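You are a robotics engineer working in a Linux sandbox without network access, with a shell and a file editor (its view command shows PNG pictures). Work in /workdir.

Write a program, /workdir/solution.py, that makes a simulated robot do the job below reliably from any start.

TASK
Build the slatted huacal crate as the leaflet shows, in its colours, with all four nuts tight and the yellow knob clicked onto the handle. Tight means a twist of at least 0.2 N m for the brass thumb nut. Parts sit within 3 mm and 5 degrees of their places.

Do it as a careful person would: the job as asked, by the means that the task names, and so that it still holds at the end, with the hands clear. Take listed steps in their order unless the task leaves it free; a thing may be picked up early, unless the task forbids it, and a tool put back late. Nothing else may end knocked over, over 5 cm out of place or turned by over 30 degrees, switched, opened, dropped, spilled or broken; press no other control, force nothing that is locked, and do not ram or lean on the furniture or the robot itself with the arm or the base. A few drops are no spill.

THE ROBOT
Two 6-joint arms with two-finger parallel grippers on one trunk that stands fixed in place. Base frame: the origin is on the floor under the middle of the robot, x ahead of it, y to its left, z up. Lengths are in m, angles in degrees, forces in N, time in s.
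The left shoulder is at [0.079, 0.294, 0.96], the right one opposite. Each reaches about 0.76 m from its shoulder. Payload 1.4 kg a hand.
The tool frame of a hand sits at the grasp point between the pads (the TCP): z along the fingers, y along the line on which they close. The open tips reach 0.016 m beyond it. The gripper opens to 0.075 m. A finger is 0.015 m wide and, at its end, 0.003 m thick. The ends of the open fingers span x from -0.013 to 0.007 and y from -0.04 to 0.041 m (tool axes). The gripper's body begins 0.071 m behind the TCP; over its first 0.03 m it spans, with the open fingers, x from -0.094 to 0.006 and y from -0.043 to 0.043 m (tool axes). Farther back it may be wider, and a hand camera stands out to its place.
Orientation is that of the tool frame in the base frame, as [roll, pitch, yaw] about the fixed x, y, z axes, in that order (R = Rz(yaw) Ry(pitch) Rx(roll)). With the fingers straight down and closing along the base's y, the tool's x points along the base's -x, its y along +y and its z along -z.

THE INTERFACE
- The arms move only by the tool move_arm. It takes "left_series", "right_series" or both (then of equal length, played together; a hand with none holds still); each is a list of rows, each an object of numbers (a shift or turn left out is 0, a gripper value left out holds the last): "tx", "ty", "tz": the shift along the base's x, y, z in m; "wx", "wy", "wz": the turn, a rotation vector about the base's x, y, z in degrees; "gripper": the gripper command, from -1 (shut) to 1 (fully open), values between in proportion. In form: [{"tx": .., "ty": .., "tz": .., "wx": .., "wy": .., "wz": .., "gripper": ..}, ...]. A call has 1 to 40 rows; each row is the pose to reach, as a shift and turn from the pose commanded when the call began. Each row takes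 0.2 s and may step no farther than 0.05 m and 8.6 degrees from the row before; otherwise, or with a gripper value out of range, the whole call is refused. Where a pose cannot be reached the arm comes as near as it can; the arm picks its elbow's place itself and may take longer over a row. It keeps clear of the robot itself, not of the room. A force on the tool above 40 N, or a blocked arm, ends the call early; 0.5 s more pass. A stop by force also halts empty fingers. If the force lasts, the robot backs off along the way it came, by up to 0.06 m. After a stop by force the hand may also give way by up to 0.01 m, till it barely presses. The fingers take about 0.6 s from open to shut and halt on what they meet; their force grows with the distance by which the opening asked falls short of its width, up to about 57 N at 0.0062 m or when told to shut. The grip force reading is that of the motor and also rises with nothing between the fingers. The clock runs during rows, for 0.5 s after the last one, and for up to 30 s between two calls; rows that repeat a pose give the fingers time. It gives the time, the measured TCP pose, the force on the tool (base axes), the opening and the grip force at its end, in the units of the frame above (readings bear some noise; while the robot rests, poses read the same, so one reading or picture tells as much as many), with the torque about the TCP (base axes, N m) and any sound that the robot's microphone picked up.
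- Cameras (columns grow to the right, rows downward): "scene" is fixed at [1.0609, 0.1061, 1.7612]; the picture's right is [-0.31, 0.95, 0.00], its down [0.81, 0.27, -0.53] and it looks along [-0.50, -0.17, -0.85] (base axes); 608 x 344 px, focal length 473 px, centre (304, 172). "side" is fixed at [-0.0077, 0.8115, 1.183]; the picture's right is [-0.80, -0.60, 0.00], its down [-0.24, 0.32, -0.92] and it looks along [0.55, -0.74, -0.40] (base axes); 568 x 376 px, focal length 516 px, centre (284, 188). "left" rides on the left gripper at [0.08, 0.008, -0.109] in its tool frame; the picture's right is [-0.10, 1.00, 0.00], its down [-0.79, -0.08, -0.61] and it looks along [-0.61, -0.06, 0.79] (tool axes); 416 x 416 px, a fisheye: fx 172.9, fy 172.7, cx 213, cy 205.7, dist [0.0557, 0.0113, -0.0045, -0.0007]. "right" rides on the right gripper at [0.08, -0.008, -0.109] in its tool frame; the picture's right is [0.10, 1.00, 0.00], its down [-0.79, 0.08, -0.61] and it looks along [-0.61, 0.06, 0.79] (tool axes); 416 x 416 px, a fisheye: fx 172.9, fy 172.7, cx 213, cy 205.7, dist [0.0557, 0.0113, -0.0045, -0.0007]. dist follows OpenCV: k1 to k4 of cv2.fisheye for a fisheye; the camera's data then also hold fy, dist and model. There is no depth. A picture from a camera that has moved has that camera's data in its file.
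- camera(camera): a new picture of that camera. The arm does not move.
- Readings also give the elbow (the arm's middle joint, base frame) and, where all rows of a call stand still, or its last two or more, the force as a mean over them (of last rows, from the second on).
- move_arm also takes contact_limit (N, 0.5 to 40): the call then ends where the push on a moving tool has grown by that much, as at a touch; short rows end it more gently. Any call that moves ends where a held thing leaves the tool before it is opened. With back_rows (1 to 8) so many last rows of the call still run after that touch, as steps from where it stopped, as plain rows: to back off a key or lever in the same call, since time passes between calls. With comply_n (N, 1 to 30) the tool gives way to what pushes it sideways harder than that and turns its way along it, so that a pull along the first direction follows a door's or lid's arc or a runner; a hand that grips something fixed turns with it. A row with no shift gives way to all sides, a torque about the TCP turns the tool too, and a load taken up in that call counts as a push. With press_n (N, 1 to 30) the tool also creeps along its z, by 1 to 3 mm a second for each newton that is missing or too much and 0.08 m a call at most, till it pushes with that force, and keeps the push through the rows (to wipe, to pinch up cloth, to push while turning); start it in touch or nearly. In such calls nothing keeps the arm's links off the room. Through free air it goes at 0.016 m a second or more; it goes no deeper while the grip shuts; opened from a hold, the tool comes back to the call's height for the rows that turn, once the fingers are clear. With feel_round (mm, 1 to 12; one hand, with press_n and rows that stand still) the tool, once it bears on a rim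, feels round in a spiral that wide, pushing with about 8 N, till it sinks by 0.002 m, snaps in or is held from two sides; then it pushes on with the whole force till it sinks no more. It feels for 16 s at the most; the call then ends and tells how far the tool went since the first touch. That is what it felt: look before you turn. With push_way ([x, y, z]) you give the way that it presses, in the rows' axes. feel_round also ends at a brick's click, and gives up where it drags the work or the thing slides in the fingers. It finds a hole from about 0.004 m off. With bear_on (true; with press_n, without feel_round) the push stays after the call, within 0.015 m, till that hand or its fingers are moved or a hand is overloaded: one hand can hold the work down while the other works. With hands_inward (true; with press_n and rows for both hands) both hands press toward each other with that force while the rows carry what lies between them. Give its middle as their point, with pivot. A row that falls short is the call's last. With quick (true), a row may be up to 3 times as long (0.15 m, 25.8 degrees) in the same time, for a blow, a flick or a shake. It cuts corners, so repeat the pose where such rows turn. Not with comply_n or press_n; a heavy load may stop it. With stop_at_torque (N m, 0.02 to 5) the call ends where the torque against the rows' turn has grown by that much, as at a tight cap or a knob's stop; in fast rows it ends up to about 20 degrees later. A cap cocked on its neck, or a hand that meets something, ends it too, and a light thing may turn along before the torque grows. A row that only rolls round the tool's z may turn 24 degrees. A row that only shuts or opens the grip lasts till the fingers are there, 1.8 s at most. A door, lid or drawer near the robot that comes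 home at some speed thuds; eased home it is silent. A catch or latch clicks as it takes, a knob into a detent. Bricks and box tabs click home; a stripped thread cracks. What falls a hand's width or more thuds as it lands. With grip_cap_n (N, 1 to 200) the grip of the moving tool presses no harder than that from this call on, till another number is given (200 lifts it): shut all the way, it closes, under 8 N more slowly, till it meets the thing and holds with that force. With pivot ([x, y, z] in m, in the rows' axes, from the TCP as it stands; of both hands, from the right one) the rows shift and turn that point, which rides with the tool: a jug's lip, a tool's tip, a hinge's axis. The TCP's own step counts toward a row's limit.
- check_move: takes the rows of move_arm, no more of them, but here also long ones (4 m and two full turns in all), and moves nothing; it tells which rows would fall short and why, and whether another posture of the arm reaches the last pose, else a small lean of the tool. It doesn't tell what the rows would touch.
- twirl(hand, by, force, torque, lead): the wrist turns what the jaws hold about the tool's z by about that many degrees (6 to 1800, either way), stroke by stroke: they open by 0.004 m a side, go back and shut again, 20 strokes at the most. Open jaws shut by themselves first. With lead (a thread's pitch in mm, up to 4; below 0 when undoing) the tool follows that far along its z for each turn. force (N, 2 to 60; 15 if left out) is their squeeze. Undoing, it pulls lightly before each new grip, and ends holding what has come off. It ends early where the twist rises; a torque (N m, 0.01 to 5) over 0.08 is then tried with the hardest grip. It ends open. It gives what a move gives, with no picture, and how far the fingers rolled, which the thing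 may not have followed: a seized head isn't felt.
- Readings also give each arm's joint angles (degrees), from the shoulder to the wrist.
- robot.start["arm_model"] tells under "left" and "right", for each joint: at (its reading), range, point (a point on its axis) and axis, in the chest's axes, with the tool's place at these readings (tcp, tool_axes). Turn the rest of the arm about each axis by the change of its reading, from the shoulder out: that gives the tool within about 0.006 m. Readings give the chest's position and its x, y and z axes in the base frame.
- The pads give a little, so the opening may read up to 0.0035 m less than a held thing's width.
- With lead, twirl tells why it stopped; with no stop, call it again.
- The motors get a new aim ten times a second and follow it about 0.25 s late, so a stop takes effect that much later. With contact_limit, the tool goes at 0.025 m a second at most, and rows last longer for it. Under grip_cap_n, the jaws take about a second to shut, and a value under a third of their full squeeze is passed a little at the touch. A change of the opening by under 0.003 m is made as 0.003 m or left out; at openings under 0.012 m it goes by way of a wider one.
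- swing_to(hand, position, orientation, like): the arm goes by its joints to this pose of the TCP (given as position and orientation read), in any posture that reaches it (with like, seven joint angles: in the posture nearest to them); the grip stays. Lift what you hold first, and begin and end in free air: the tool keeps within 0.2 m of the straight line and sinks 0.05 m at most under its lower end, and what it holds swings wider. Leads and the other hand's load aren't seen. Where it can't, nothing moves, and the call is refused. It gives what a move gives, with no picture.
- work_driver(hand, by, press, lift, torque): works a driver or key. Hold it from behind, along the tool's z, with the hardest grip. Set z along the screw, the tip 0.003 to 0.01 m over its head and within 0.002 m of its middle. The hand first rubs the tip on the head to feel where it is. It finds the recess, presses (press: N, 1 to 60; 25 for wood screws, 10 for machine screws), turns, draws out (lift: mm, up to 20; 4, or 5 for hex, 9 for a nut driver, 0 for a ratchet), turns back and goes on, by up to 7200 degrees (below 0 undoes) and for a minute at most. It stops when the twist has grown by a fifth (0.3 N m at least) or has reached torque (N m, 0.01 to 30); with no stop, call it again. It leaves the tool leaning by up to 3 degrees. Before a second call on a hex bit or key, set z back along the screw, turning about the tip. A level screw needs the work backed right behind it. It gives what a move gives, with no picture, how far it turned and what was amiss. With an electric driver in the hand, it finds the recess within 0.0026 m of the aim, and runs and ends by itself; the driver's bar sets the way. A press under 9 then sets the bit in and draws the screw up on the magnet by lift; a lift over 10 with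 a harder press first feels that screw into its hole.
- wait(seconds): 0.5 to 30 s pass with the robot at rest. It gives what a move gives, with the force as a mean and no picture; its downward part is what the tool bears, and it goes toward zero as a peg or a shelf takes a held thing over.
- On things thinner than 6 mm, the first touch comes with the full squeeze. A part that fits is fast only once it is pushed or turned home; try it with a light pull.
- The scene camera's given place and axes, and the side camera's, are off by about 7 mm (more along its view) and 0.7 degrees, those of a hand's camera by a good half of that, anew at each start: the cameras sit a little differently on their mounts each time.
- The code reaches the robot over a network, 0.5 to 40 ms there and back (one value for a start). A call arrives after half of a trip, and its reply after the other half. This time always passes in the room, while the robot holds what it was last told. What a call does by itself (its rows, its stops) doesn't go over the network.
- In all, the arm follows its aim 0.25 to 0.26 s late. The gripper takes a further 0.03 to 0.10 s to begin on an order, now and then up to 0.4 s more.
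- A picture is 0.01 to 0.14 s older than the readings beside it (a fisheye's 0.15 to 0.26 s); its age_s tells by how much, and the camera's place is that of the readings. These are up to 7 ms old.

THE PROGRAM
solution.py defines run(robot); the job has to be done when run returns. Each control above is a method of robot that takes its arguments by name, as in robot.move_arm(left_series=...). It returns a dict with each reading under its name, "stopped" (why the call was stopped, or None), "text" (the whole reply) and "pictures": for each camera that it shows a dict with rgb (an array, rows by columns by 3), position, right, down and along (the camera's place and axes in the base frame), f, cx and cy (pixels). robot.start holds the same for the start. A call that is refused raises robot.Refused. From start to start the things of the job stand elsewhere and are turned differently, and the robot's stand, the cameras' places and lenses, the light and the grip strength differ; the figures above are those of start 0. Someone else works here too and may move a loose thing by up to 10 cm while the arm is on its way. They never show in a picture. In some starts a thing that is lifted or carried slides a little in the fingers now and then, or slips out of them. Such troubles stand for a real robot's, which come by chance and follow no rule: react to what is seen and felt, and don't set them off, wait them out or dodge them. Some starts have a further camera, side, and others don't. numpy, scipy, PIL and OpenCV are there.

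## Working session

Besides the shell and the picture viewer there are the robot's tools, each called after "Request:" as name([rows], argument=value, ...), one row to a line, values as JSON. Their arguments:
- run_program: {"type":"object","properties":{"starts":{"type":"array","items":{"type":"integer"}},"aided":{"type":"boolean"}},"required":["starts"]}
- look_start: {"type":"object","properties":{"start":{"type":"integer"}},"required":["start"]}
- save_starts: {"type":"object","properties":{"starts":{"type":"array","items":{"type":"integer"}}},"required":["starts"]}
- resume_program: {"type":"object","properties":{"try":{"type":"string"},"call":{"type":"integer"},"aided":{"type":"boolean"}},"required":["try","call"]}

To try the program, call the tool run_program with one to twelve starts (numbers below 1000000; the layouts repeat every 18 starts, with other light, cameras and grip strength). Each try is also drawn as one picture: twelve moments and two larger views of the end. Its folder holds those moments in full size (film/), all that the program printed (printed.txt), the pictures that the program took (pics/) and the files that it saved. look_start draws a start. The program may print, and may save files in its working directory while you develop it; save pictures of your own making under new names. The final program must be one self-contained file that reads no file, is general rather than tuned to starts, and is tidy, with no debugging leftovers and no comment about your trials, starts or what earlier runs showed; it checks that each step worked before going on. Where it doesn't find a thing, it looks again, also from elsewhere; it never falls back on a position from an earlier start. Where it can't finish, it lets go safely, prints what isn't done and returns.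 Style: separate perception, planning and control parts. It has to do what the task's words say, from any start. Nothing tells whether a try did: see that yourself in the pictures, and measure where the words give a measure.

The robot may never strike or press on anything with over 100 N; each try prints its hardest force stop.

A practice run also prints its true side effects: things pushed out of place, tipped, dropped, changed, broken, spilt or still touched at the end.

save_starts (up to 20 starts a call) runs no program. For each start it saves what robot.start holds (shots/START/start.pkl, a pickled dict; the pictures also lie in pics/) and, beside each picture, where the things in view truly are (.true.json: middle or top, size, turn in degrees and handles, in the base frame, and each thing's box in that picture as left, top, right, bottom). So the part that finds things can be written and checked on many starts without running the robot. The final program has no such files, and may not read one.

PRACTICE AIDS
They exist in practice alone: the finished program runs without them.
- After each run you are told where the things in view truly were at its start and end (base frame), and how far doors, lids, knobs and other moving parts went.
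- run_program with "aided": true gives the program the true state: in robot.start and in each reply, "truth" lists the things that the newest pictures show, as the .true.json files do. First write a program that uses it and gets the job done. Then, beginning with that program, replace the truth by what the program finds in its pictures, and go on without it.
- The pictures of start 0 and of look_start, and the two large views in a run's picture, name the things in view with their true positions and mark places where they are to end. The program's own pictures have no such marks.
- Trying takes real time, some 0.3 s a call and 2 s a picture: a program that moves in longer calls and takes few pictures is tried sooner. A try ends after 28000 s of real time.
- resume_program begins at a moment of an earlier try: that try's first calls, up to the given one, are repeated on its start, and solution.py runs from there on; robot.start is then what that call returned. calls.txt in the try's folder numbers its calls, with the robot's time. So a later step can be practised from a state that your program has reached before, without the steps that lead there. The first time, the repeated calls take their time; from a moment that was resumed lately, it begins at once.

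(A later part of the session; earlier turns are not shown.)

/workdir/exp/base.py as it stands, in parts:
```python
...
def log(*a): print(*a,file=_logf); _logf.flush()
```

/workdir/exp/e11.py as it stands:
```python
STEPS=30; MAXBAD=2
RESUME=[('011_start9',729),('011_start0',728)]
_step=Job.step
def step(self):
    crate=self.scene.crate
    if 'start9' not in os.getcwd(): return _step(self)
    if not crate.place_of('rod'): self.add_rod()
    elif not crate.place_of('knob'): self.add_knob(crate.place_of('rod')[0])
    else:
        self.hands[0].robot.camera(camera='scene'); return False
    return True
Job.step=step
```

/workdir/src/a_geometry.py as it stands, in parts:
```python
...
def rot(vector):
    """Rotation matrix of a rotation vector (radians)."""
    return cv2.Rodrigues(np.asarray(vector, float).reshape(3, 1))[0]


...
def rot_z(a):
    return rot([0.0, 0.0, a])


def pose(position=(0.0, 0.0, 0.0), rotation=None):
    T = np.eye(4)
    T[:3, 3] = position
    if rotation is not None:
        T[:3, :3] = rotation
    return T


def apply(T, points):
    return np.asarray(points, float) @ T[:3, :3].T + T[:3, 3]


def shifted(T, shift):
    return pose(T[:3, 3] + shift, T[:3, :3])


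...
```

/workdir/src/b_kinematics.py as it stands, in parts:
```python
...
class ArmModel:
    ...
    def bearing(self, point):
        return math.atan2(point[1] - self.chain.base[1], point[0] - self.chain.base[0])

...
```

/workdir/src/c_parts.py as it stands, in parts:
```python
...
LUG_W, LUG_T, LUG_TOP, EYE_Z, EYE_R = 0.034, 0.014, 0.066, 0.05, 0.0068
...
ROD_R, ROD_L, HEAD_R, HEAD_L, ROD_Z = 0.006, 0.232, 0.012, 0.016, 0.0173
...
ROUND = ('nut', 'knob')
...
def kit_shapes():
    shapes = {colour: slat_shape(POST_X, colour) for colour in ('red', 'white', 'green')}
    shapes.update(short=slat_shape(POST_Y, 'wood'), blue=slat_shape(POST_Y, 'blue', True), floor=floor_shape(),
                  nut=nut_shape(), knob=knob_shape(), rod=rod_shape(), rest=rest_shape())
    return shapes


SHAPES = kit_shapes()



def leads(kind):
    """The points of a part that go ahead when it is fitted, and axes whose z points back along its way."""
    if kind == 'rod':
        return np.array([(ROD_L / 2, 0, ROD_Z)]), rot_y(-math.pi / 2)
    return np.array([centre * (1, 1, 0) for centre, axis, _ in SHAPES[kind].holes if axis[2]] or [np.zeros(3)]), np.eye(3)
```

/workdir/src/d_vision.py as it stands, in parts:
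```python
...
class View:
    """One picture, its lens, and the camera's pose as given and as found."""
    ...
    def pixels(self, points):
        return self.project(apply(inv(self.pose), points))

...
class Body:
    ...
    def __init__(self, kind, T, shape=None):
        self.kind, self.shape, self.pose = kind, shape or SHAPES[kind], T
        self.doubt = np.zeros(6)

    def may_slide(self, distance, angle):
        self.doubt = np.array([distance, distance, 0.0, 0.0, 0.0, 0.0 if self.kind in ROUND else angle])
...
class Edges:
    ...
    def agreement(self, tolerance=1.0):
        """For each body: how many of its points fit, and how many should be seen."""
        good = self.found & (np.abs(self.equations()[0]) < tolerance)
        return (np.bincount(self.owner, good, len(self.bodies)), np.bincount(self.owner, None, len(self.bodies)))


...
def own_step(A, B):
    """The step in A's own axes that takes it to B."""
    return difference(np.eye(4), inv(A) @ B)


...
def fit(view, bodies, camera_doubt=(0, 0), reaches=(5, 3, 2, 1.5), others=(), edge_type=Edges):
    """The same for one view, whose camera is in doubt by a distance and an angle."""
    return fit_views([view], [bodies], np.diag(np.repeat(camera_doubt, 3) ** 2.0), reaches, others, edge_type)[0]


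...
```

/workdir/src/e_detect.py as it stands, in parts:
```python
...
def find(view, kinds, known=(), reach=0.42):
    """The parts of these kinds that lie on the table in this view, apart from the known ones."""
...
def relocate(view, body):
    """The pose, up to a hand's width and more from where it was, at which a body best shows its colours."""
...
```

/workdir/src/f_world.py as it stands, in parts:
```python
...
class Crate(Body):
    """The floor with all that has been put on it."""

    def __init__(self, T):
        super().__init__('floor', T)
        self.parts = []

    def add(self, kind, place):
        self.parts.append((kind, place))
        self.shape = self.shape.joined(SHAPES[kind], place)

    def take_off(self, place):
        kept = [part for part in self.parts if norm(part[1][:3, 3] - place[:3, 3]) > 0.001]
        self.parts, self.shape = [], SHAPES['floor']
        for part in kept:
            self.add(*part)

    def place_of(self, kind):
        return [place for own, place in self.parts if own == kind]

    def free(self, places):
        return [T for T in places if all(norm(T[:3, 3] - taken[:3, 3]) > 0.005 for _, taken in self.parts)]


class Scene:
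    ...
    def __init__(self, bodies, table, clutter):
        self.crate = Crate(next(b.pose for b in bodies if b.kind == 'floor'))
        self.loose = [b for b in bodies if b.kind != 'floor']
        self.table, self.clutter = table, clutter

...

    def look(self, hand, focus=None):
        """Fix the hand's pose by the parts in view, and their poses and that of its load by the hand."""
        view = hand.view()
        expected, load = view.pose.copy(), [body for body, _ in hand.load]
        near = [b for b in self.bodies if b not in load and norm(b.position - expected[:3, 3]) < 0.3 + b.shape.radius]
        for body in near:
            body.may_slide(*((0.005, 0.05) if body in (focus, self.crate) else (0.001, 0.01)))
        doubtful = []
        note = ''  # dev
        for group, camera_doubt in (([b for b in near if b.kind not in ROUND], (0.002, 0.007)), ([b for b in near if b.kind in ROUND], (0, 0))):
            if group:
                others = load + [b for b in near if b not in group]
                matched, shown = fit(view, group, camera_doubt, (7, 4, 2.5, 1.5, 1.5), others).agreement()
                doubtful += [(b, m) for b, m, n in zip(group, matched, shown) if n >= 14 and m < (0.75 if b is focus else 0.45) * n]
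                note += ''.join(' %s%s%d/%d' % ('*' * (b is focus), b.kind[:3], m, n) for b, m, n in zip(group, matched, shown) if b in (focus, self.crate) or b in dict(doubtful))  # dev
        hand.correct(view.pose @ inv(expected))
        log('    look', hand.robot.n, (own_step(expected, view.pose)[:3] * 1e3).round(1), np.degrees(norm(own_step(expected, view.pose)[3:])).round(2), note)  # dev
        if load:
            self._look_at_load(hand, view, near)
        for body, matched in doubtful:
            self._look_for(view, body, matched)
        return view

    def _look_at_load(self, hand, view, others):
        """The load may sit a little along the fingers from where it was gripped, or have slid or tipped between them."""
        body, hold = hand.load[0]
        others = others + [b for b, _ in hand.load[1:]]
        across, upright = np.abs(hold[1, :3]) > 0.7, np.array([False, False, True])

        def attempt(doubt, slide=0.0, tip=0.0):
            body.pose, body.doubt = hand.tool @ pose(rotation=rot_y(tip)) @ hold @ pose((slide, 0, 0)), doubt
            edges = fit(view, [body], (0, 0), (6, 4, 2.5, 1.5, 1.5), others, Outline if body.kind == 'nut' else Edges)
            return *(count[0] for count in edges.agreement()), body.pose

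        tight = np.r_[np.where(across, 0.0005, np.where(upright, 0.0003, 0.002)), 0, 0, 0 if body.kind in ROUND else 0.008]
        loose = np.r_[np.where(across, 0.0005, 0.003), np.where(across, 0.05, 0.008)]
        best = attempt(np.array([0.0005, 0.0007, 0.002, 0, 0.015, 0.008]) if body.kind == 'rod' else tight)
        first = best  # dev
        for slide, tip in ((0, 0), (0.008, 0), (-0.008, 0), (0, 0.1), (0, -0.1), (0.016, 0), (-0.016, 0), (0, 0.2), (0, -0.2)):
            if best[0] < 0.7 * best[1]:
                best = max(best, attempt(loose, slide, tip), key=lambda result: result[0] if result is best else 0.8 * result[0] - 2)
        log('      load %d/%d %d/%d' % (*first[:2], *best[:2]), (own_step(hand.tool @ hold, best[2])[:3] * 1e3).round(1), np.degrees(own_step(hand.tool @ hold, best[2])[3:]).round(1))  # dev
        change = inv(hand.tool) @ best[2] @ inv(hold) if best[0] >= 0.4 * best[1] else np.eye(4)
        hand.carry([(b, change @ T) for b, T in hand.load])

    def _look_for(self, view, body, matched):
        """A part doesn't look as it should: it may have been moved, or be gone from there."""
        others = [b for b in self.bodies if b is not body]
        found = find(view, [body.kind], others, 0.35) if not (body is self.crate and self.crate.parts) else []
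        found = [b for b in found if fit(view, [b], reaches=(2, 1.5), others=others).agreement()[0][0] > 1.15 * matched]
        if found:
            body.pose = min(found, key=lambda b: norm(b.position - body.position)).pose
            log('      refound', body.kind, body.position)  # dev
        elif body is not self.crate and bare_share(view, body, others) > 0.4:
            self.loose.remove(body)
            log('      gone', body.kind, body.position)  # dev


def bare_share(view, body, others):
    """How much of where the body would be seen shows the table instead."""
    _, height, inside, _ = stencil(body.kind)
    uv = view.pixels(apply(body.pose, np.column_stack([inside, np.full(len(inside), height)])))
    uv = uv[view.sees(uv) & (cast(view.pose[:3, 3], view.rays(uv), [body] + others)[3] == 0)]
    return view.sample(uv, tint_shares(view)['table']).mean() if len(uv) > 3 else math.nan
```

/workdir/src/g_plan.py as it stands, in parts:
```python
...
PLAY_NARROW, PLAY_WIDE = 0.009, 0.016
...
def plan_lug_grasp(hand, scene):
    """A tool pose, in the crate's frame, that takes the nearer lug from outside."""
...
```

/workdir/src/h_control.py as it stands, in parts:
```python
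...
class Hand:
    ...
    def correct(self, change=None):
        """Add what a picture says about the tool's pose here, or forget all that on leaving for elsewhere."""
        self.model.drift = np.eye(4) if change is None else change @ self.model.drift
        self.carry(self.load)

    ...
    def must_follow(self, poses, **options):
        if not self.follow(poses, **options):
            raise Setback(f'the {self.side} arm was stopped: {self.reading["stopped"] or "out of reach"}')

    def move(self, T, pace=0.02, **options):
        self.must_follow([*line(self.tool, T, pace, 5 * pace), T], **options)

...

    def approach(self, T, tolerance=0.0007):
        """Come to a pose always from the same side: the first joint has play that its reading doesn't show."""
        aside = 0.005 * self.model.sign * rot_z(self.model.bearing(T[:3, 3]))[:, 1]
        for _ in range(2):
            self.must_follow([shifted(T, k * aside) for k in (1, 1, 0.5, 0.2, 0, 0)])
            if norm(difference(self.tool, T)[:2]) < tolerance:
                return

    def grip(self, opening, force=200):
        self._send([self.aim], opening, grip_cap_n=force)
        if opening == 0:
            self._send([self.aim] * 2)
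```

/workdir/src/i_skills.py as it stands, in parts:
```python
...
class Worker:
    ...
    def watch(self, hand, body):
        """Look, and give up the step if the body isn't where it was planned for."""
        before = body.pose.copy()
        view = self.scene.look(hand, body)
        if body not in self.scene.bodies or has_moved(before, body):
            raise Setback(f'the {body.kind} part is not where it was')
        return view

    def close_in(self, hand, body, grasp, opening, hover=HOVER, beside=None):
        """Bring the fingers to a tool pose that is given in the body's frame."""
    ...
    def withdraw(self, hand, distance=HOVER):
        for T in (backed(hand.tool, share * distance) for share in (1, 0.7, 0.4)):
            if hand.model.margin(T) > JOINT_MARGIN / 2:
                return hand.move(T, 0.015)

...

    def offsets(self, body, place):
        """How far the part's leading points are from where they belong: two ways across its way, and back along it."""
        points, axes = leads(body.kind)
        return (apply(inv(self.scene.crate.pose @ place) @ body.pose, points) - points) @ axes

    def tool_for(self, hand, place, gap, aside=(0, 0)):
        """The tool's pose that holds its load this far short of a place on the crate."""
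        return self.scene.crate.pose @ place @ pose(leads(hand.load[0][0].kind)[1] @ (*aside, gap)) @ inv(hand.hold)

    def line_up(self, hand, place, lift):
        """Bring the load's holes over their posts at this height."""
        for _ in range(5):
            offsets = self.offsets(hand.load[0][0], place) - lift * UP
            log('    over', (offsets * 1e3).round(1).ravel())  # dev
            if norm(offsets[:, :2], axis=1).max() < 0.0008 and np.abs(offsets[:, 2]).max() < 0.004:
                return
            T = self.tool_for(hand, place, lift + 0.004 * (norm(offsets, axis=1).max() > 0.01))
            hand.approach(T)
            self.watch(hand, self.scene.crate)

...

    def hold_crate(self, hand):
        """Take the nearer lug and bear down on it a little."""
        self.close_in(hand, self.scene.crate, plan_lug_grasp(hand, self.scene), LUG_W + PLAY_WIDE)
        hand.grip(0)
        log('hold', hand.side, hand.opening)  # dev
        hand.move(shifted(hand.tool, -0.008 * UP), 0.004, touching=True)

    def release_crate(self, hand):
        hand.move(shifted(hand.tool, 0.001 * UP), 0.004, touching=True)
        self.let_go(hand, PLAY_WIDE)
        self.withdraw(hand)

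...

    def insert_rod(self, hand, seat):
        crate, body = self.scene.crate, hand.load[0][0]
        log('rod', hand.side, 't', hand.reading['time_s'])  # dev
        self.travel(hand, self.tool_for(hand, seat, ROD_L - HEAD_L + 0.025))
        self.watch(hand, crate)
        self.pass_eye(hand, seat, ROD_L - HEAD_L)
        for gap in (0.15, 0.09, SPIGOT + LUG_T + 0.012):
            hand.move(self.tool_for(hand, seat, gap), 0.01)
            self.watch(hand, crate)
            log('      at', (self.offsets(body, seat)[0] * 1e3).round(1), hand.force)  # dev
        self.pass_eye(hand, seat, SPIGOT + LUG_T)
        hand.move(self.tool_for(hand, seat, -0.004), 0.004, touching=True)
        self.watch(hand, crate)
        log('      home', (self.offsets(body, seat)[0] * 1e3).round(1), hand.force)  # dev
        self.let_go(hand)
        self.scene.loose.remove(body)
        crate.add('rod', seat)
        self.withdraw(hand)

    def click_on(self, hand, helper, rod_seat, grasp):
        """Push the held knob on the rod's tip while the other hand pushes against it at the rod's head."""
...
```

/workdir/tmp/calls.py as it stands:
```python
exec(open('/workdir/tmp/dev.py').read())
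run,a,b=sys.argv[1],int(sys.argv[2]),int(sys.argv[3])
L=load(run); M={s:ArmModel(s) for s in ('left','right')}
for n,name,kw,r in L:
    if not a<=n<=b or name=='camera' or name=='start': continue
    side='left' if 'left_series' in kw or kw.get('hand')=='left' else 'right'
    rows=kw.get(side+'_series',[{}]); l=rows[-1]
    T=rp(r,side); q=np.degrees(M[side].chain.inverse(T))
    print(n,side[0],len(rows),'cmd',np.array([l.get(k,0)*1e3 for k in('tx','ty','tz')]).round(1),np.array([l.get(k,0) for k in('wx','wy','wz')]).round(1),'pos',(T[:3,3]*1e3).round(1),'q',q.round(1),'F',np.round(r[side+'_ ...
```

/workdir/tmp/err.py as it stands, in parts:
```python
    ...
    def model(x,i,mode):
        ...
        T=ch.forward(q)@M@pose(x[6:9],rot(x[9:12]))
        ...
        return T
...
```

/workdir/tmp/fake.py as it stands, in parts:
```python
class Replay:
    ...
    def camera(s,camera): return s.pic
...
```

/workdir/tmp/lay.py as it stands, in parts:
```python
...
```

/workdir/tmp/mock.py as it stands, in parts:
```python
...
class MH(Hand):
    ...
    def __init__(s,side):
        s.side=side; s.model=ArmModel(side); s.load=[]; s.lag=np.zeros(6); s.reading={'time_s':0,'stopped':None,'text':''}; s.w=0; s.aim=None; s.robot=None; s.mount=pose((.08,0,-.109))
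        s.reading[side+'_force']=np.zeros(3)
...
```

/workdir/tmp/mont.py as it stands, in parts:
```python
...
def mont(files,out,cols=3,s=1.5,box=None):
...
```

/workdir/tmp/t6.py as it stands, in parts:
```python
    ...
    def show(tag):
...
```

```bash
cd /workdir && python3 - <<'EOF'
p='src/f_world.py'; s=open(p).read()
a=s.index("    def look(self"); b=s.index("    def _look_at_load")
s=s[:a]+'''    def look(self, hand, focus=None):
        """Fix the hand's pose by the parts in view, and their poses and that of its load by the hand."""
        view = hand.view()
        expected, load = view.pose.copy(), [body for body, _ in hand.load]
        for _ in range(2):
            view.pose = expected.copy()
            near = [b for b in self.bodies if b not in load
                    and (b is focus or norm(b.position - expected[:3, 3]) < 0.3 + b.shape.radius)]
            doubtful = self._fit_all(view, near, load, focus)
            if not any([self._look_for(view, body, matched) for body, matched in doubtful]):
                break
        hand.correct(view.pose @ inv(expected))
        log('    look', hand.robot.n, (own_step(expected, view.pose)[:3] * 1e3).round(1), np.degrees(norm(own_step(expected, view.pose)[3:])).round(2), self.note)  # dev
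        if load:
            self._look_at_load(hand, view, near)
        return view

    def _fit_all(self, view, bodies, load, focus):
        """Returns the bodies that fit badly. Round parts are too small to tell where the camera is."""
        for body in bodies:
            body.may_slide(*((0.005, 0.05) if body in (focus, self.crate) else (0.001, 0.01)))
        doubtful = []
        self.note = ''  # dev
        for is_round, camera_doubt in ((False, (0.002, 0.007)), (True, (0, 0))):
            group = [b for b in bodies if (b.kind in ROUND) == is_round]
            if group:
                others = load + [b for b in bodies if b not in group]
                for body, matched, shown in zip(group, *fit(view, group, camera_doubt, (7, 4, 2.5, 1.5, 1.5), others).agreement()):
                    if shown >= 14 and matched < shown * (0.33 if body.parts else 0.75 if body is focus else 0.45):
                        doubtful.append((body, matched))
                    self.note += ' %s%s%d/%d' % ('*' * (body is focus), body.kind[:3], matched, shown) if body in (focus, self.crate) or body in dict(doubtful) else ''  # dev
        return doubtful

'''+s[b:]
a=s.index("    def _look_for"); b=s.index("def bare_share")
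s=s[:a]+'''    def _look_for(self, view, body, matched):
        """A part doesn't look as it should: True if it turns out to have been moved, or to be gone from there."""
        others = [b for b in self.bodies if b is not body]
        if body.parts:
            found, needed = [relocate(view, body).may_slide(0.008, 0.08)], 1.4 * matched + 15
            fit(view, found, reaches=(7, 4), others=others)
        else:
            found, needed = find(view, [body.kind], others, 0.35), 1.15 * matched
        found = [b for b in found if fit(view, [b], reaches=(2, 1.5), others=others).agreement()[0][0] > needed]
        if found:
            log('      refound', body.kind, body.position, [b.position for b in found])  # dev
            body.pose = min(found, key=lambda b: norm(b.position - body.position)).pose
        elif body is not self.crate and bare_share(view, body, others) > 0.4:
            self.loose.remove(body)
            log('      gone', body.kind, body.position)  # dev
        return bool(found) or body not in self.bodies


'''+s[b:]
s=s.replace("""        super().__init__('floor', T)
        self.parts = []

""","""        super().__init__('floor', T)

""").replace('''    """The floor with all that has been put on it."""

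    def __init__(self, T):
        super().__init__('floor', T)

''','''    """The floor with all that has been put on it."""

''').replace("Crate(next(b.pose for b in bodies if b.kind == 'floor'))","Crate('floor', next(b.pose for b in bodies if b.kind == 'floor'))")
open(p,'w').write(s)
p='src/d_vision.py'; s=open(p).read()
s=s.replace("""        self.doubt = np.zeros(6)

    def may_slide""","""        self.doubt, self.parts = np.zeros(6), []

    def may_slide""")
open(p,'w').write(s)

p='src/h_control.py'; s=open(p).read()
a=s.index("    def approach"); b=s.index("    def grip")
s=s[:a]+'''    def approach(self, T, tolerance=0.0007):
        """Bring the load to a pose always from the same side: the first joint has play that its reading doesn't show."""
        aside = 0.005 * self.model.sign * rot_z(self.model.bearing(T[:3, 3]))[:, 1]
        for _ in range(2):
            self.must_follow([shifted(T, k * aside) for k in (1, 1, 0.5, 0.2, 0, 0)])
            if norm(lead_offsets(self.load[0][0], T @ self.hold)[:, :2], axis=1).max() < tolerance:
                return

'''+s[b:]
open(p,'w').write(s)
p='src/c_parts.py'; s=open(p).read()
s=s.replace("SHAPES = kit_shapes()\n\n\n\n","SHAPES = kit_shapes()\n\n\n")
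s+='''

def lead_offsets(body, goal):
    """How far a part's leading points are from where they'd be at a pose: two ways across its way, and back along it."""
    points, axes = leads(body.kind)
    return (apply(inv(goal) @ body.pose, points) - points) @ axes
'''
open(p,'w').write(s)

p='src/i_skills.py'; s=open(p).read()
a=s.index("    def offsets("); b=s.index("    def line_up")
s=s[:a]+'''    def offsets(self, body, place):
        return lead_offsets(body, self.scene.crate.pose @ place)

    def tool_for(self, hand, place, gap, aside=(0, 0)):
        """The tool's pose that holds its load this far short of a place on the crate. A rod is swung aside, not shifted."""
        kind = hand.load[0][0].kind
        shift = leads(kind)[1] @ (*aside, gap)
        if kind == 'rod':
            head = np.array([-ROD_L / 2, 0, ROD_Z])
            change = pose(head + shift * (1, 0, 0), rot(np.cross((1, 0, 0), shift) / ROD_L)) @ pose(-head)
        else:
            change = pose(shift)
        return self.scene.crate.pose @ place @ change @ inv(hand.hold)

'''+s[b:]
s=s.replace('''    def hold_crate(self, hand):
        """Take the nearer lug and bear down on it a little."""
        self.close_in(hand, self.scene.crate, plan_lug_grasp(hand, self.scene), LUG_W + PLAY_WIDE)
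''','''    def hold_crate(self, hand, beside=None):
        """Take the nearer lug and bear down on it a little."""
        self.close_in(hand, self.scene.crate, plan_lug_grasp(hand, self.scene), LUG_W + PLAY_WIDE, beside=beside)
''')
s=s.replace('''    def insert_rod(self, hand, seat):
''','''    def other(self, hand):
        return next(h for h in self.hands if h is not hand)

    def insert_rod(self, hand, seat):
''')
s=s.replace('''ROD_L - HEAD_L + 0.025))
        self.watch(hand, crate)
''','''ROD_L - HEAD_L + 0.025))
        self.hold_crate(self.other(hand), hand)
        self.watch(hand, crate)
''')
s=s.replace('''            hand.move(self.tool_for(hand, seat, gap), 0.01)
            self.watch(hand, crate)
''','''            hand.move(self.tool_for(hand, seat, gap), 0.01, touching=True)
            self.watch(hand, crate)
            hand.robot.camera(camera=self.other(hand).side)  # dev
''')
s=s.replace('''        crate.add('rod', seat)
        self.withdraw(hand)
''','''        crate.add('rod', seat)
        self.release_crate(self.other(hand))
        self.withdraw(hand)
''')
open(p,'w').write(s)
EOF
python3 tmp/r2.py | grep ROD; ./mk.sh src/[a-j]_*.py exp/base.py exp/run.py exp/e11.py
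```

```text
Traceback (most recent call last):
  File "/workdir/tmp/r2.py", line 9, in <module>
    while not J.scene.crate.place_of('rod'): J.add_rod()
                                             ~~~~~~~~~^^
  File "/workdir/src/j_job.py", line 167, in add_rod
    self.worker.insert_rod(*taken)
    ~~~~~~~~~~~~~~~~~~~~~~^^^^^^^^
  File "/workdir/src/i_skills.py", line 343, in insert_rod
    hand.robot.camera(camera=self.other(hand).side)  # dev
    ^^^^^^^^^^^^^^^^^
AttributeError: 'NoneType' object has no attribute 'camera'
```

```bash
cd /workdir && sed -i 's/s.robot=None;/s.robot=type("R",(),dict(camera=lambda s,**k:0,n=0))();/' tmp/mock.py && python3 tmp/r2.py | grep ROD
```

```text
r:rest(70,18) >0.40,-0.30 r:rod(-110,32) RODr HOLDl r:knob(0,0) >0.28,0.16 l:knob(0,30) KNOBl
r:rod(-110,32) RODr HOLDl l:knob(0,32) >0.36,0.26 l:knob(0,30) KNOBl
```

Request:
resume_program(try="011_start9", call=729, aided=true)

```text
start 9: the program ran to its end; ended at 1129 s after 164 calls; force stops 1, the hardest at 41 N; side effects: none; picture: runs/022_start9/film.png
truly, at the start (base frame, m): huacal floor middle [0.537, -0.002, 0.803], turned 43.0 degrees; short slat middle [0.549, -0.172, 0.747], turned -2.0 degrees; short slat middle [0.554, -0.23, 0.747], turned -2.0 degrees; red slat middle [0.584, 0.317, 0.747], turned 4.0 degrees; red slat middle [0.529, 0.166, 0.747], turned -3.0 degrees; short slat middle [0.557, -0.28, 0.747], turned -3.0 degrees; short slat middle [0.537, -0.329, 0.747], turned 5.0 degrees; white slat middle [0.515, 0.218, 0.747], turned 0.0 degrees; white slat middle [0.545, 0.419, 0.747], turned 5.0 degrees; short slat middle [0.659, -0.413, 0.747], turned -176.0 degrees; short slat middle [0.478, -0.403, 0.747],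 turned -15.0 degrees; green slat middle [0.572, 0.52, 0.747], turned 162.0 degrees; green slat middle [0.537, 0.265, 0.747], turned 2.0 degrees; blue handle end middle [0.413, -0.257, 0.773], turned -105.0 degrees; blue handle end middle [0.346, -0.216, 0.773], turned 98.0 degrees; wooden handle rod middle [0.356, 0.092, 0.758], turned -172.0 degrees
truly, at the end (base frame, m): huacal floor middle [0.374, -0.017, 0.803], turned 84.0 degrees; short slat middle [0.364, -0.111, 0.791], turned -6.0 degrees; short slat middle [0.386, 0.077, 0.791], turned -6.0 degrees; red slat middle [0.437, -0.023, 0.777], turned -96.0 degrees; red slat middle [0.313, -0.011, 0.777], turned -96.0 degrees; short slat middle [0.364, -0.111, 0.763], turned -6.0 degrees; short slat middle [0.364, -0.112, 0.819], turned -6.0 degrees; white slat middle [0.313, -0.009, 0.805], turned -96.0 degrees; white slat middle [0.437, -0.024, 0.805], turned -96.0 degrees; short slat middle [0.384, 0.078, 0.819], turned 174.0 degrees; short slat middle [0.385, 0.078, 0.763], turned -6.0 degrees; green slat middle [0.436, -0.024, 0.833], turned 84.0 degrees; green slat middle [0.313, -0.011, 0.833], turned -96.0 degrees; blue handle end middle [0.364, -0.11, 0.873], turned -6.0 degrees; blue handle end middle [0.386, 0.077, 0.873], turned 174.0 degrees; wooden handle rod middle [0.375, -0.019, 0.889], turned 173.0 degrees
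parts 16 calls 893
```

```bash
cd /workdir; sed -n '/^rod/,$p' runs/022_start9/dev.txt | cut -c1-260
```

```text
rod right t 964.6
    look 768 [ 0.2  0.1 -0.4] 0.44  *flo437/906
    look 771 [-0.   0.7 -0.1] 0.1  *flo410/834
hold left 0.0331
    look 780 [-0.1 -0.6 -1. ] 0.38  *flo85/137
      load 11/13 11/13 [ 0.   0.  -0.1] [ 0.  -0.1 -0. ]
    over [-1.  -3.8 21.4]
    look 783 [ 0.4 -0.1 -0.8] 0.04  *flo104/173
      load 6/14 6/14 [-0.   0.  -0.1] [ 0. -0. -0.]
    over [0.4 0.9 4.7]
    look 785 [ 0.4  0.2 -0.2] 0.08  *flo112/174
      load 9/15 9/15 [-0. -0. -0.] [0. 0. 0.]
    over [0.3 0.1 0.4]
    peck [0. 0.] [ -1.9  -0.5 -11.4] [ 0.7 -0.4 -0.6]
    look 790 [0.4 0.6 0.4] 0.06  *flo112/181
      load 9/14 9/14 [ 0.  0. -0.] [ 0. -0. -0.]
      seen [ -1.7  -0.2 -12.7]
    look 792 [-0.1  0.3  0.5] 0.21  *flo162/300
      load 12/14 12/14 [ 0. -0. -0.] [ 0. -0.  0.]
      at [ -0.1   0.9 149.9] [-2.4  0.6 -1.5]
    look 795 [ 0.6  0.7 -0.5] 0.2  *flo204/419
      load 13/15 13/15 [ 0.1 -0.1 -0. ] [0. 0. 0.]
      at [-0.9 -0.5 89.9] [ 1.1  0.9 -0.9]
    look 798 [-0.3  0.1  0.3] 0.11  *flo227/511
      load 13/15 13/15 [ 0. -0.  0.] [-0. -0. -0.]
      at [ 0.8  1.7 37. ] [-0.4  0.1 -0.5]
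    over [0.8 1.7 5. ]
    look 802 [-0.2 -0.3 -0.4] 0.08  *flo243/524
      load 14/15 14/15 [ 0.  -0.   0.1] [ 0. -0.  0.]
    over [ 1.1 -0.9  0.1]
    look 805 [ 0.2 -0.1  0. ] 0.13  *flo237/525
      load 14/16 14/16 [ 0. -0.  0.] [ 0. -0.  0.]
    over [ 0.2 -0.2 -0.8]
    peck [0. 0.] [-0.5 -0.2 -9.5] [-1.7  0.6  0.1]
    look 809 [-0.6 -0.3 -0. ] 0.26  *flo266/570
      load 18/18 18/18 [-0.   0.   0.1] [ 0. -0. -0.]
      seen [-0.1 -0.1 -9.5]
    look 811 [ 0.2 -2.7  0.5] 0.74  *flo267/627
      load 16/18 16/18 [ 0.   0.1 -0.2] [-0.   0.1 -0. ]
      home [ 0.1  0.2 -0.7] [ 1.3 -0.6  1.9]
== step 2 call 816 cpu 6
pick right knob [ 0.353 -0.34   0.74 ] grasp 0.0 0.0 True t 1025.1
    look 819 [-0.3  1.2  0.6] 0.11  flo0/0 *kno37/37
    look 822 [-0.3 -0.1  0.1] 0.21  flo0/0 *kno23/40
    at [ 0.7 -0.4 -0.2]
    width 0.0226 0.0236
put right knob [0.28 0.16 0.74] 165.0
    look 833 [ 0.1  1.  -0.6] 0.3  flo61/295
      load 8/18 8/18 [2.  0.1 0. ] [ 0.  0. -0.]
      refound nut [0.3341 0.4174 0.74  ] [array([0.333 , 0.4259, 0.74  ])]
    look 839 [ 0.   1.7 -1.6] 0.22  flo41/217 *kno28/36
== step 3 call 839 cpu 8
pick left knob [0.278 0.16  0.74 ] grasp 0.0 30.0 True t 1029.4
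    look 844 [0.3 0.1 3.4] 0.64  flo319/696 *kno24/24
    look 846 [0.1 0.2 0.2] 0.13  flo262/560 *kno24/24
    at [ 0.4 -0.6 -0.3]
    width 0.0226 0.0236
knob left t 1079.2
    look 856 [-0.1 -0.2 -0.3] 0.14  *flo454/855
    look 859 [0.1 0.  0.1] 0.13  *flo410/762
    head 0.0226
    look 869 [ 0.1 -0.3 -0.7] 0.55  *flo289/589
      load 6/11 6/11 [-0.2  0.1 -0. ] [-0.  0.  0.]
    over [-0.6 -0.7 21.9]
    look 872 [0.  0.6 0.1] 0.13  *flo281/589
      load 6/10 6/10 [-0.  0. -0.] [ 0. -0.  0.]
    over [-0.7 -1.   4.4]
    look 874 [-0.  -0.2 -0. ] 0.03  *flo290/589
      load 6/10 6/10 [ 0.  0. -0.] [-0.  0. -0.]
    over [-0.5 -0.4  0.7]
    peck [0. 0.] [-1.5  0.8 -4.9] [0.4 4.3 1.6]
    look 878 [ 0.1  0.4 -0. ] 0.04  *flo305/590
      load 10/10 10/10 [0. 0. 0.] [0. 0. 0.]
      seen [-1.1  1.3 -4.4]
    press 0.0 [0. 0. 0. 0. 0. 0.] [0. 0. 0. 0. 0. 0.] [-0.6 -8.   0.   0.   0.   0. ] [0.6 8.  0.  0.  0.  0. ] [-0.1  7.2  3.3] [-3.1 -9.4  6.8] None None
    press 1.9 [ 0.3 -0.7 -0.4 -1.  -0.6 -1.2] [-0.1 -0.7  0.1  1.  -0.1  0.4] [ -1.  -16.5  -0.3  -0.8  -0.5  -1. ] [ 1.2 15.4  0.1  0.8 -0.1  0.3] [-1.8 11.9  3.9] [-1.9 -9.   8.6] None None
    press 3.7 [ 0.2 -1.1 -0.2 -1.1 -0.8 -1.4] [ 0.  -1.1  0.3  1.9 -0.1  0.7] [ -1.5 -25.4  -0.5  -1.7  -1.1  -2.1] [ 1.8 22.5  0.3  2.4 -0.1  0.9] [-2.4 15.1  7.5] [ -4.  -14.4  12.2] None None
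    press 5.0 [-0.3 -1.4  0.1 -1.5 -0.4 -1.3] [ 0.2 -1.5  0.5  2.  -0.1  0.9] [ -2.4 -34.5  -0.4  -3.   -1.4  -3.2] [ 2.7 29.3  0.7  4.  -0.2  1.5] [-2.8 19.3  8.4] [ -4.5 -16.6  11.6] None snap
    press 7.1 [-0.1 -1.9  0.  -1.7 -0.9 -1.6] [ 0.  -1.9  0.5  2.  -0.2  1. ] [ -3.1 -44.   -0.3  -4.3  -2.1  -4.5] [ 3.3 35.8  1.1  5.6 -0.3  2.3] [-3.7 22.5 10.9] [ -6.2 -19.5  15. ] None None
    press 8.9 [-1.5 -2.1  0.5 -1.8 -1.  -1.8] [-0.6 -2.2  0.4  1.9 -0.3  1.3] [ -4.9 -53.7   0.   -5.7  -2.9  -5.9] [ 3.5 42.   1.5  7.1 -0.5  3.3] [-3.5 25.8 12.9] [ -6.1 -21.1  15.5] None None
    press 13.6 [-2.1 -2.4  2.2 -1.7 -0.4 -1.5] [-0.8 -2.5  0.5  1.7 -0.5  1.4] [ -7.2 -63.6   1.8  -7.   -3.3  -7.2] [ 3.5 48.   1.9  8.5 -0.9  4.5] [-4.8 30.4 13.9] [ -6.5 -24.   16.2] None None
    press 15.5 [-6.5 -1.8  2.2 -1.2  0.6 -1.5] [-2.  -2.2  0.8  1.6 -0.4  1.6] [-13.  -73.    3.6  -8.   -2.8  -8.3] [ 2.6 54.2  2.5  9.8 -1.3  5.8] [-0.7  2.9  0.7] [ 0.8 -2.5  1.6] stopped in row 4 (left hand): the force on the tool passed its limit at 41 N 
time_s: 1122.6
left_position: [0.3827, 0.1002, 0.8976]
left_orientation: [-178.0, 59.2, 90.0]
left_force: [-0.7, 2.9, 0.7]
left_mean force: [-4.49, 37.23, 16.52]
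left_torque: [-0.06, 0.04, -0.24]
left_grip_width: 0.0226
left_grip_force: 57.8
left_joint angles: [13.6, 16.4, 0.0, 116.4, 29.0, 32.6, -67.5]
left_elbow: [0.1519, 0.2781, 1.213]
right_position: [0.3608, -0.1305, 0.8969]
right_orientation: [179.7, 42.4, -96.4]
right_force: [0.8, -2.5, 1.6]
right_mean force: [-6.4, -26.77, 19.12]
right_torque: [0.13, 0.03, 0.14]
right_grip_width: 0.0226
right_grip_force: 57.7
right_joint angles: [17.1, 6.8, 0.0, 121.1, 32.4, 51.6, -59.7]
right_elbow: [0.109, -0.2849, 1.222]
left joints allow a turn about the tool's z of: [50.0, -190.0]
right joints allow a turn about the tool's z of: [190.0, -50.0]
chest position: [-0.0001, 0.0001, 0.96]
chest axes: [[1.0, 0.0, 0.0], [0.0, 1.0, 0.0], [0.0, 0.0, 1.0]]
stops so far: 1, the hardest at 41 N
stopped in row 4 (left hand): the force on the tool passed its limit at 41 N (the readings are from after the stop); the commanded pose is now the measured one
    look 888 [-0.6 -0.5 -0.2] 0.26  *flo292/609
      load 8/12 8/12 [ 1.6 -0.1  0. ] [-0.  0.  0.]
      on [-1.6 -0.7 -0.1] [1.2 2.1 0.5] False
== step 4 call 892 cpu 11
== end call 893
```

```bash
cd /workdir && python3 - <<'EOF'
exec(open('/workdir/tmp/dev.py').read())
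L=load('022_start9'); ims=[]
for n,name,kw,r in L:
    if n in (878,888): ims.append(cv2.resize(r['pictures']['left']['rgb'][110:310,130:300,::-1],None,fx=2.5,fy=2.5,interpolation=cv2.INTER_CUBIC))
    if n==893:
        v=View(r['pictures']['scene']); u=v.pixels(np.array([.375,-.017,.85])).astype(int); ims.append(cv2.resize(r['pictures']['scene']['rgb'][max(0,u[1]-62):u[1]+63,u[0]-85:u[0]+85,::-1],None,fx=4,fy=4,interpolation=cv2.INTER_CUBIC))
mont(ims,'/workdir/tmp/a.png',3,1)
EOF
python3 tmp/calls.py 022_start9 874 893 | cut -c1-220
```

```text
875 l 1 cmd [-0.1 -0.5 -0.1] [-0.  0. -0.] pos [381.4 121.1 898.8] q [ -8.8  18.7 114.2  38.9  62.5  80.8] F [2. 1. 1.] w 22.6 t 1107.7  
876 l 6 cmd [ 0.3 -1.   0.6] [ 0.1 -0.2  0. ] pos [381.8 120.1 899. ] q [ -9.   18.7 114.2  38.6  62.5  80.5] F [ 2.  0. -0.] w 22.6 t 1109.5  
877 l 10 cmd [ -2.3 -17.4   0.9] [-0.   0.  -0.2] pos [380.6 109.5 898.6] q [-11.1  17.4 115.9  33.3  61.   74.3] F [0. 4. 2.] w 22.6 t 1112.0  
879 l 4 cmd [-0.6 -8.   0. ] [0. 0. 0.] pos [380.  108.2 899. ] q [-11.7  16.5 116.6  31.7  59.8  71.3] F [-0.  7.  3.] w 22.6 t 1113.5  
880 l 4 cmd [-0.4 -8.6 -0.3] [-0.8 -0.5 -1. ] pos [379.9 106.8 898.9] q [-12.   16.5 116.6  31.2  59.6  70.5] F [-2. 12.  4.] w 22.6 t 1114.8  
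881 l 4 cmd [-0.5 -8.9 -0.2] [-0.9 -0.6 -1.1] pos [380.3 105.8 898.6] q [-12.3  16.4 116.6  30.9  59.1  70.3] F [-2. 15.  8.] w 22.6 t 1116.2  
882 l 4 cmd [-0.9 -9.1  0.1] [-1.2 -0.3 -1.1] pos [379.8 104.1 898.7] q [-12.6  16.4 116.6  30.5  58.9  69.3] F [-3. 19.  8.] w 22.6 t 1117.5  
883 l 4 cmd [-0.7 -9.5  0. ] [-1.3 -0.7 -1.3] pos [381.  102.5 898.3] q [-12.9  16.5 116.5  29.9  58.7  68.4] F [-4. 22. 11.] w 22.6 t 1118.8  
884 l 4 cmd [-1.8 -9.7  0.4] [-1.4 -0.8 -1.5] pos [381.1  98.  896.7] q [-13.6  16.6 116.9  28.2  58.6  67.7] F [-4. 26. 13.] w 22.6 t 1120.1  
885 l 4 cmd [-2.3 -9.9  1.8] [-1.3 -0.3 -1.2] pos [385.2  95.6 896.8] q [-13.8  16.9 116.9  26.7  58.7  67.5] F [-5. 30. 14.] w 22.6 t 1121.5  
886 l 4 cmd [-5.8 -9.5  1.8] [-0.9  0.5 -1.2] pos [382.7 100.2 897.6] q [-13.6  16.4 116.4  29.   57.4  67.5] F [-1.  3.  1.] w 22.6 t 1122.6 stopped in row 4 (left hand): the force on the tool passed its limit at 41 N (
887 l 3 cmd [0. 0. 0.] [0. 0. 0.] pos [383.1 100.1 897.5] q [-13.6  16.3 116.6  28.7  57.4  67.4] F [1. 2. 0.] w 22.6 t 1123.7  
889 l 1 cmd [0. 0. 0.] [0. 0. 0.] pos [384.3  98.8 898.1] q [-13.6  16.5 116.5  28.1  57.8  67.2] F [0. 2. 1.] w 33.9 t 1125.0  
890 r 1 cmd [0. 0. 0.] [0. 0. 0.] pos [ 362.5 -130.2  896.3] q [ 17.1   6.8 121.4  31.5 -38.4 -59.6] F [ 1. -0. -0.] w 33.5 t 1125.9  
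891 l 4 cmd [ 3.  20.7 39.6] [-0.4 -0.5  0.2] pos [386.9 113.2 933.2] q [-10.9  13.8 111.2  39.8  59.2  71.9] F [-0. -0. -1.] w 33.5 t 1127.2  
892 r 4 cmd [ -0.2 -16.4  41.1] [ 0.2 -0.5 -0.1] pos [ 362.9 -141.8  933.8] q [ 14.6   3.5 116.   41.5 -39.8 -62. ] F [-0.  0. -0.] w 33.5 t 1128.6  
```

View /workdir/tmp/a.png

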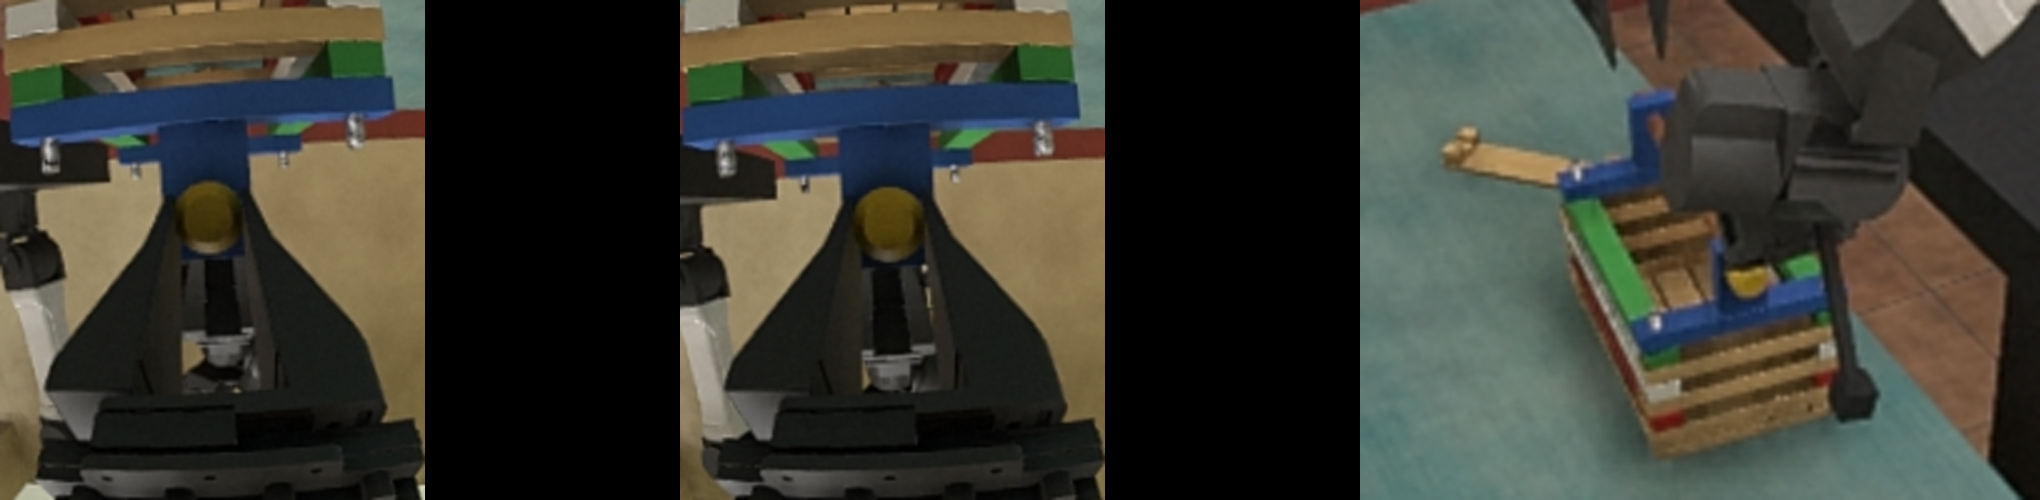

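```bash
cd /workdir && python3 - <<'EOF'
exec(open('/workdir/tmp/dev.py').read())
L=load('022_start9')
for n,name,kw,r in L:
    if 860<=n<=890:
        tr={t['name'][:8]:t['centre'] for t in r.get('truth',[]) if t['name'][:4] in('huac','wood')}
        if name!='camera': print(n,np.array(r['left_position'])*1e3,np.array(r['right_position'])*1e3,'dist %.1f'%(1e3*norm(np.array(r['left_position'])-r['right_position'])),r.get('heard',''),r['left_orientation'],r['right_orientation'])
        else: print(n,tr)
EOF
```

```text
860 [272.1 436.9 973.9] [ 358.7 -138.2  912.9] dist 584.8  [-178.1, 10.2, -153.9] [-179.1, 45.0, -93.8]
861 [272.1 436.9 973.9] [ 358.9 -138.5  912.8] dist 585.1  [-178.1, 10.2, -153.9] [-179.1, 45.0, -93.9]
862 [272.  436.9 973.9] [ 360.5 -132.3  898.7] dist 580.9  [-178.1, 10.2, -153.9] [-179.0, 45.1, -93.8]
863 [272.  436.9 973.9] [ 361.4 -130.8  896.9] dist 579.8  [-178.1, 10.2, -153.9] [-179.0, 45.2, -93.8]
864 [272.  436.9 973.9] [ 361.9 -131.   896.5] dist 580.2  [-178.1, 10.2, -153.9] [-179.1, 45.0, -94.2]
865 [272.  436.9 973.9] [ 361.9 -131.   896.5] dist 580.2  [-178.1, 10.2, -153.9] [-179.1, 45.0, -94.2]
866 [272.  436.9 973.9] [ 361.9 -129.7  896.8] dist 578.8  [-178.1, 10.2, -153.9] [-179.3, 44.9, -94.5]
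867 [383.1 142.8 898.4] [ 361.9 -129.6  896.9] dist 273.2  [179.7, 61.8, 85.6] [-179.2, 44.9, -94.5]
868 [383.1 143.  898.5] [ 361.9 -129.5  896.9] dist 273.3  [179.8, 61.8, 85.7] [-179.2, 44.9, -94.5]
869 {'huacal f': [0.37, -0.016, 0.803], 'wooden h': [0.371, -0.017, 0.889]}
870 [380.5 125.1 897.3] [ 361.9 -129.5  897. ] dist 255.3  [-179.9, 62.3, 85.6] [-179.2, 44.9, -94.5]
871 [380.9 125.2 898.4] [ 361.9 -129.4  897. ] dist 255.3  [179.7, 62.7, 85.2] [-179.2, 44.9, -94.4]
872 {'huacal f': [0.37, -0.016, 0.803], 'wooden h': [0.372, -0.017, 0.889]}
873 [381.3 121.4 898.9] [ 361.9 -129.3  897. ] dist 251.5  [179.9, 62.8, 85.3] [-179.2, 44.9, -94.4]
874 {'huacal f': [0.37, -0.016, 0.803], 'wooden h': [0.372, -0.017, 0.889]}
875 [381.4 121.1 898.8] [ 361.9 -129.3  897.1] dist 251.2  [180.0, 62.8, 85.4] [-179.2, 44.9, -94.4]
876 [381.8 120.1 899. ] [ 361.9 -129.2  897.1] dist 250.1  [179.8, 62.8, 85.2] [-179.2, 44.9, -94.4]
877 [380.6 109.5 898.6] [ 361.9 -129.3  897. ] dist 239.5  [-179.2, 61.9, 87.1] [-179.1, 44.9, -94.4]
878 {'huacal f': [0.37, -0.016, 0.803], 'wooden h': [0.372, -0.017, 0.889]}
879 [380.  108.2 899. ] [ 362.  -129.   896.7] dist 237.9  [-177.8, 60.9, 89.5] [-179.3, 43.9, -94.9]
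880 [379.9 106.8 898.9] [ 361.9 -128.6  896.6] dist 236.1  [-177.3, 60.8, 90.1] [-179.2, 43.0, -95.1]
881 [380.3 105.8 898.6] [ 361.7 -128.2  896.4] dist 234.7  [-178.0, 60.4, 89.4] [-179.2, 42.9, -95.3]
882 [379.8 104.1 898.7] [ 361.9 -127.8  896.4] dist 232.6 snap [-177.1, 60.3, 90.4] [-179.3, 42.9, -95.5]
883 [381.  102.5 898.3] [ 362.5 -127.5  896.5] dist 230.7  [-176.9, 60.2, 90.8] [-179.5, 43.0, -95.9]
884 [381.1  98.  896.7] [ 362.7 -127.2  896.4] dist 226.0  [-177.9, 60.3, 89.6] [-179.8, 43.2, -96.3]
885 [385.2  95.6 896.8] [ 363.9 -127.5  896.1] dist 224.1  [180.0, 60.7, 87.7] [-179.7, 43.3, -96.4]
886 [382.7 100.2 897.6] [ 360.8 -130.5  896.9] dist 231.7  [-178.0, 59.2, 90.0] [179.7, 42.4, -96.4]
887 [383.1 100.1 897.5] [ 361.2 -130.5  896.9] dist 231.6  [-178.3, 59.2, 89.8] [179.8, 42.5, -96.4]
888 {'huacal f': [0.374, -0.017, 0.803], 'wooden h': [0.373, -0.02, 0.889]}
889 [384.3  98.8 898.1] [ 362.2 -130.3  896.9] dist 230.2  [-178.7, 59.7, 89.4] [180.0, 42.6, -96.4]
890 [384.3  98.7 898.1] [ 362.5 -130.2  896.3] dist 229.9  [-178.7, 59.7, 89.4] [-179.7, 42.7, -96.1]
```

```bash
cd /workdir && python3 - <<'EOF'
exec(open('/workdir/tmp/dev.py').read())
L=load('022_start9'); ims=[]
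for n,name,kw,r in L:
    if n in (869,878,888):
        im=r['pictures']['left']['rgb']; ims.append(cv2.resize(np.clip(im[165:235,180:250,::-1]*1.8,0,255).astype(np.uint8),None,fx=7,fy=7,interpolation=cv2.INTER_CUBIC))
        c=im[165:235,180:250].astype(float); y=np.clip((c[...,0]-c[...,2]-5)/20,0,1)*(c[...,2]<0.45*c[...,0]+6); print(n,y.sum(),np.sqrt(y.sum()/np.pi))
import glob
f=sorted(glob.glob('/workdir/runs/022_start9/film/*')); print(f)
mont(ims,'/workdir/tmp/a.png',3,1)
EOF
```

```text
869 651.2 14.397339958578616
878 584.55 13.640676081805287
888 729.1499999999999 15.234685868468405
['/workdir/runs/022_start9/film/00_923s.png', '/workdir/runs/022_start9/film/01_923s.png', '/workdir/runs/022_start9/film/02_975s.png', '/workdir/runs/022_start9/film/03_975s.png', '/workdir/runs/022_start9/film/04_1029s.png', '/workdir/runs/022_start9/film/05_1029s.png', '/workdir/runs/022_start9/film/06_1086s.png', '/workdir/runs/022_start9/film/07_1086s.png', '/workdir/runs/022_start9/film/08_1129s.png', '/workdir/runs/022_start9/film/09_1129s.png', '/workdir/runs/022_start9/film/10_1129s.png', '/workdir/runs/022_start9/film/11_1129s.png']
```

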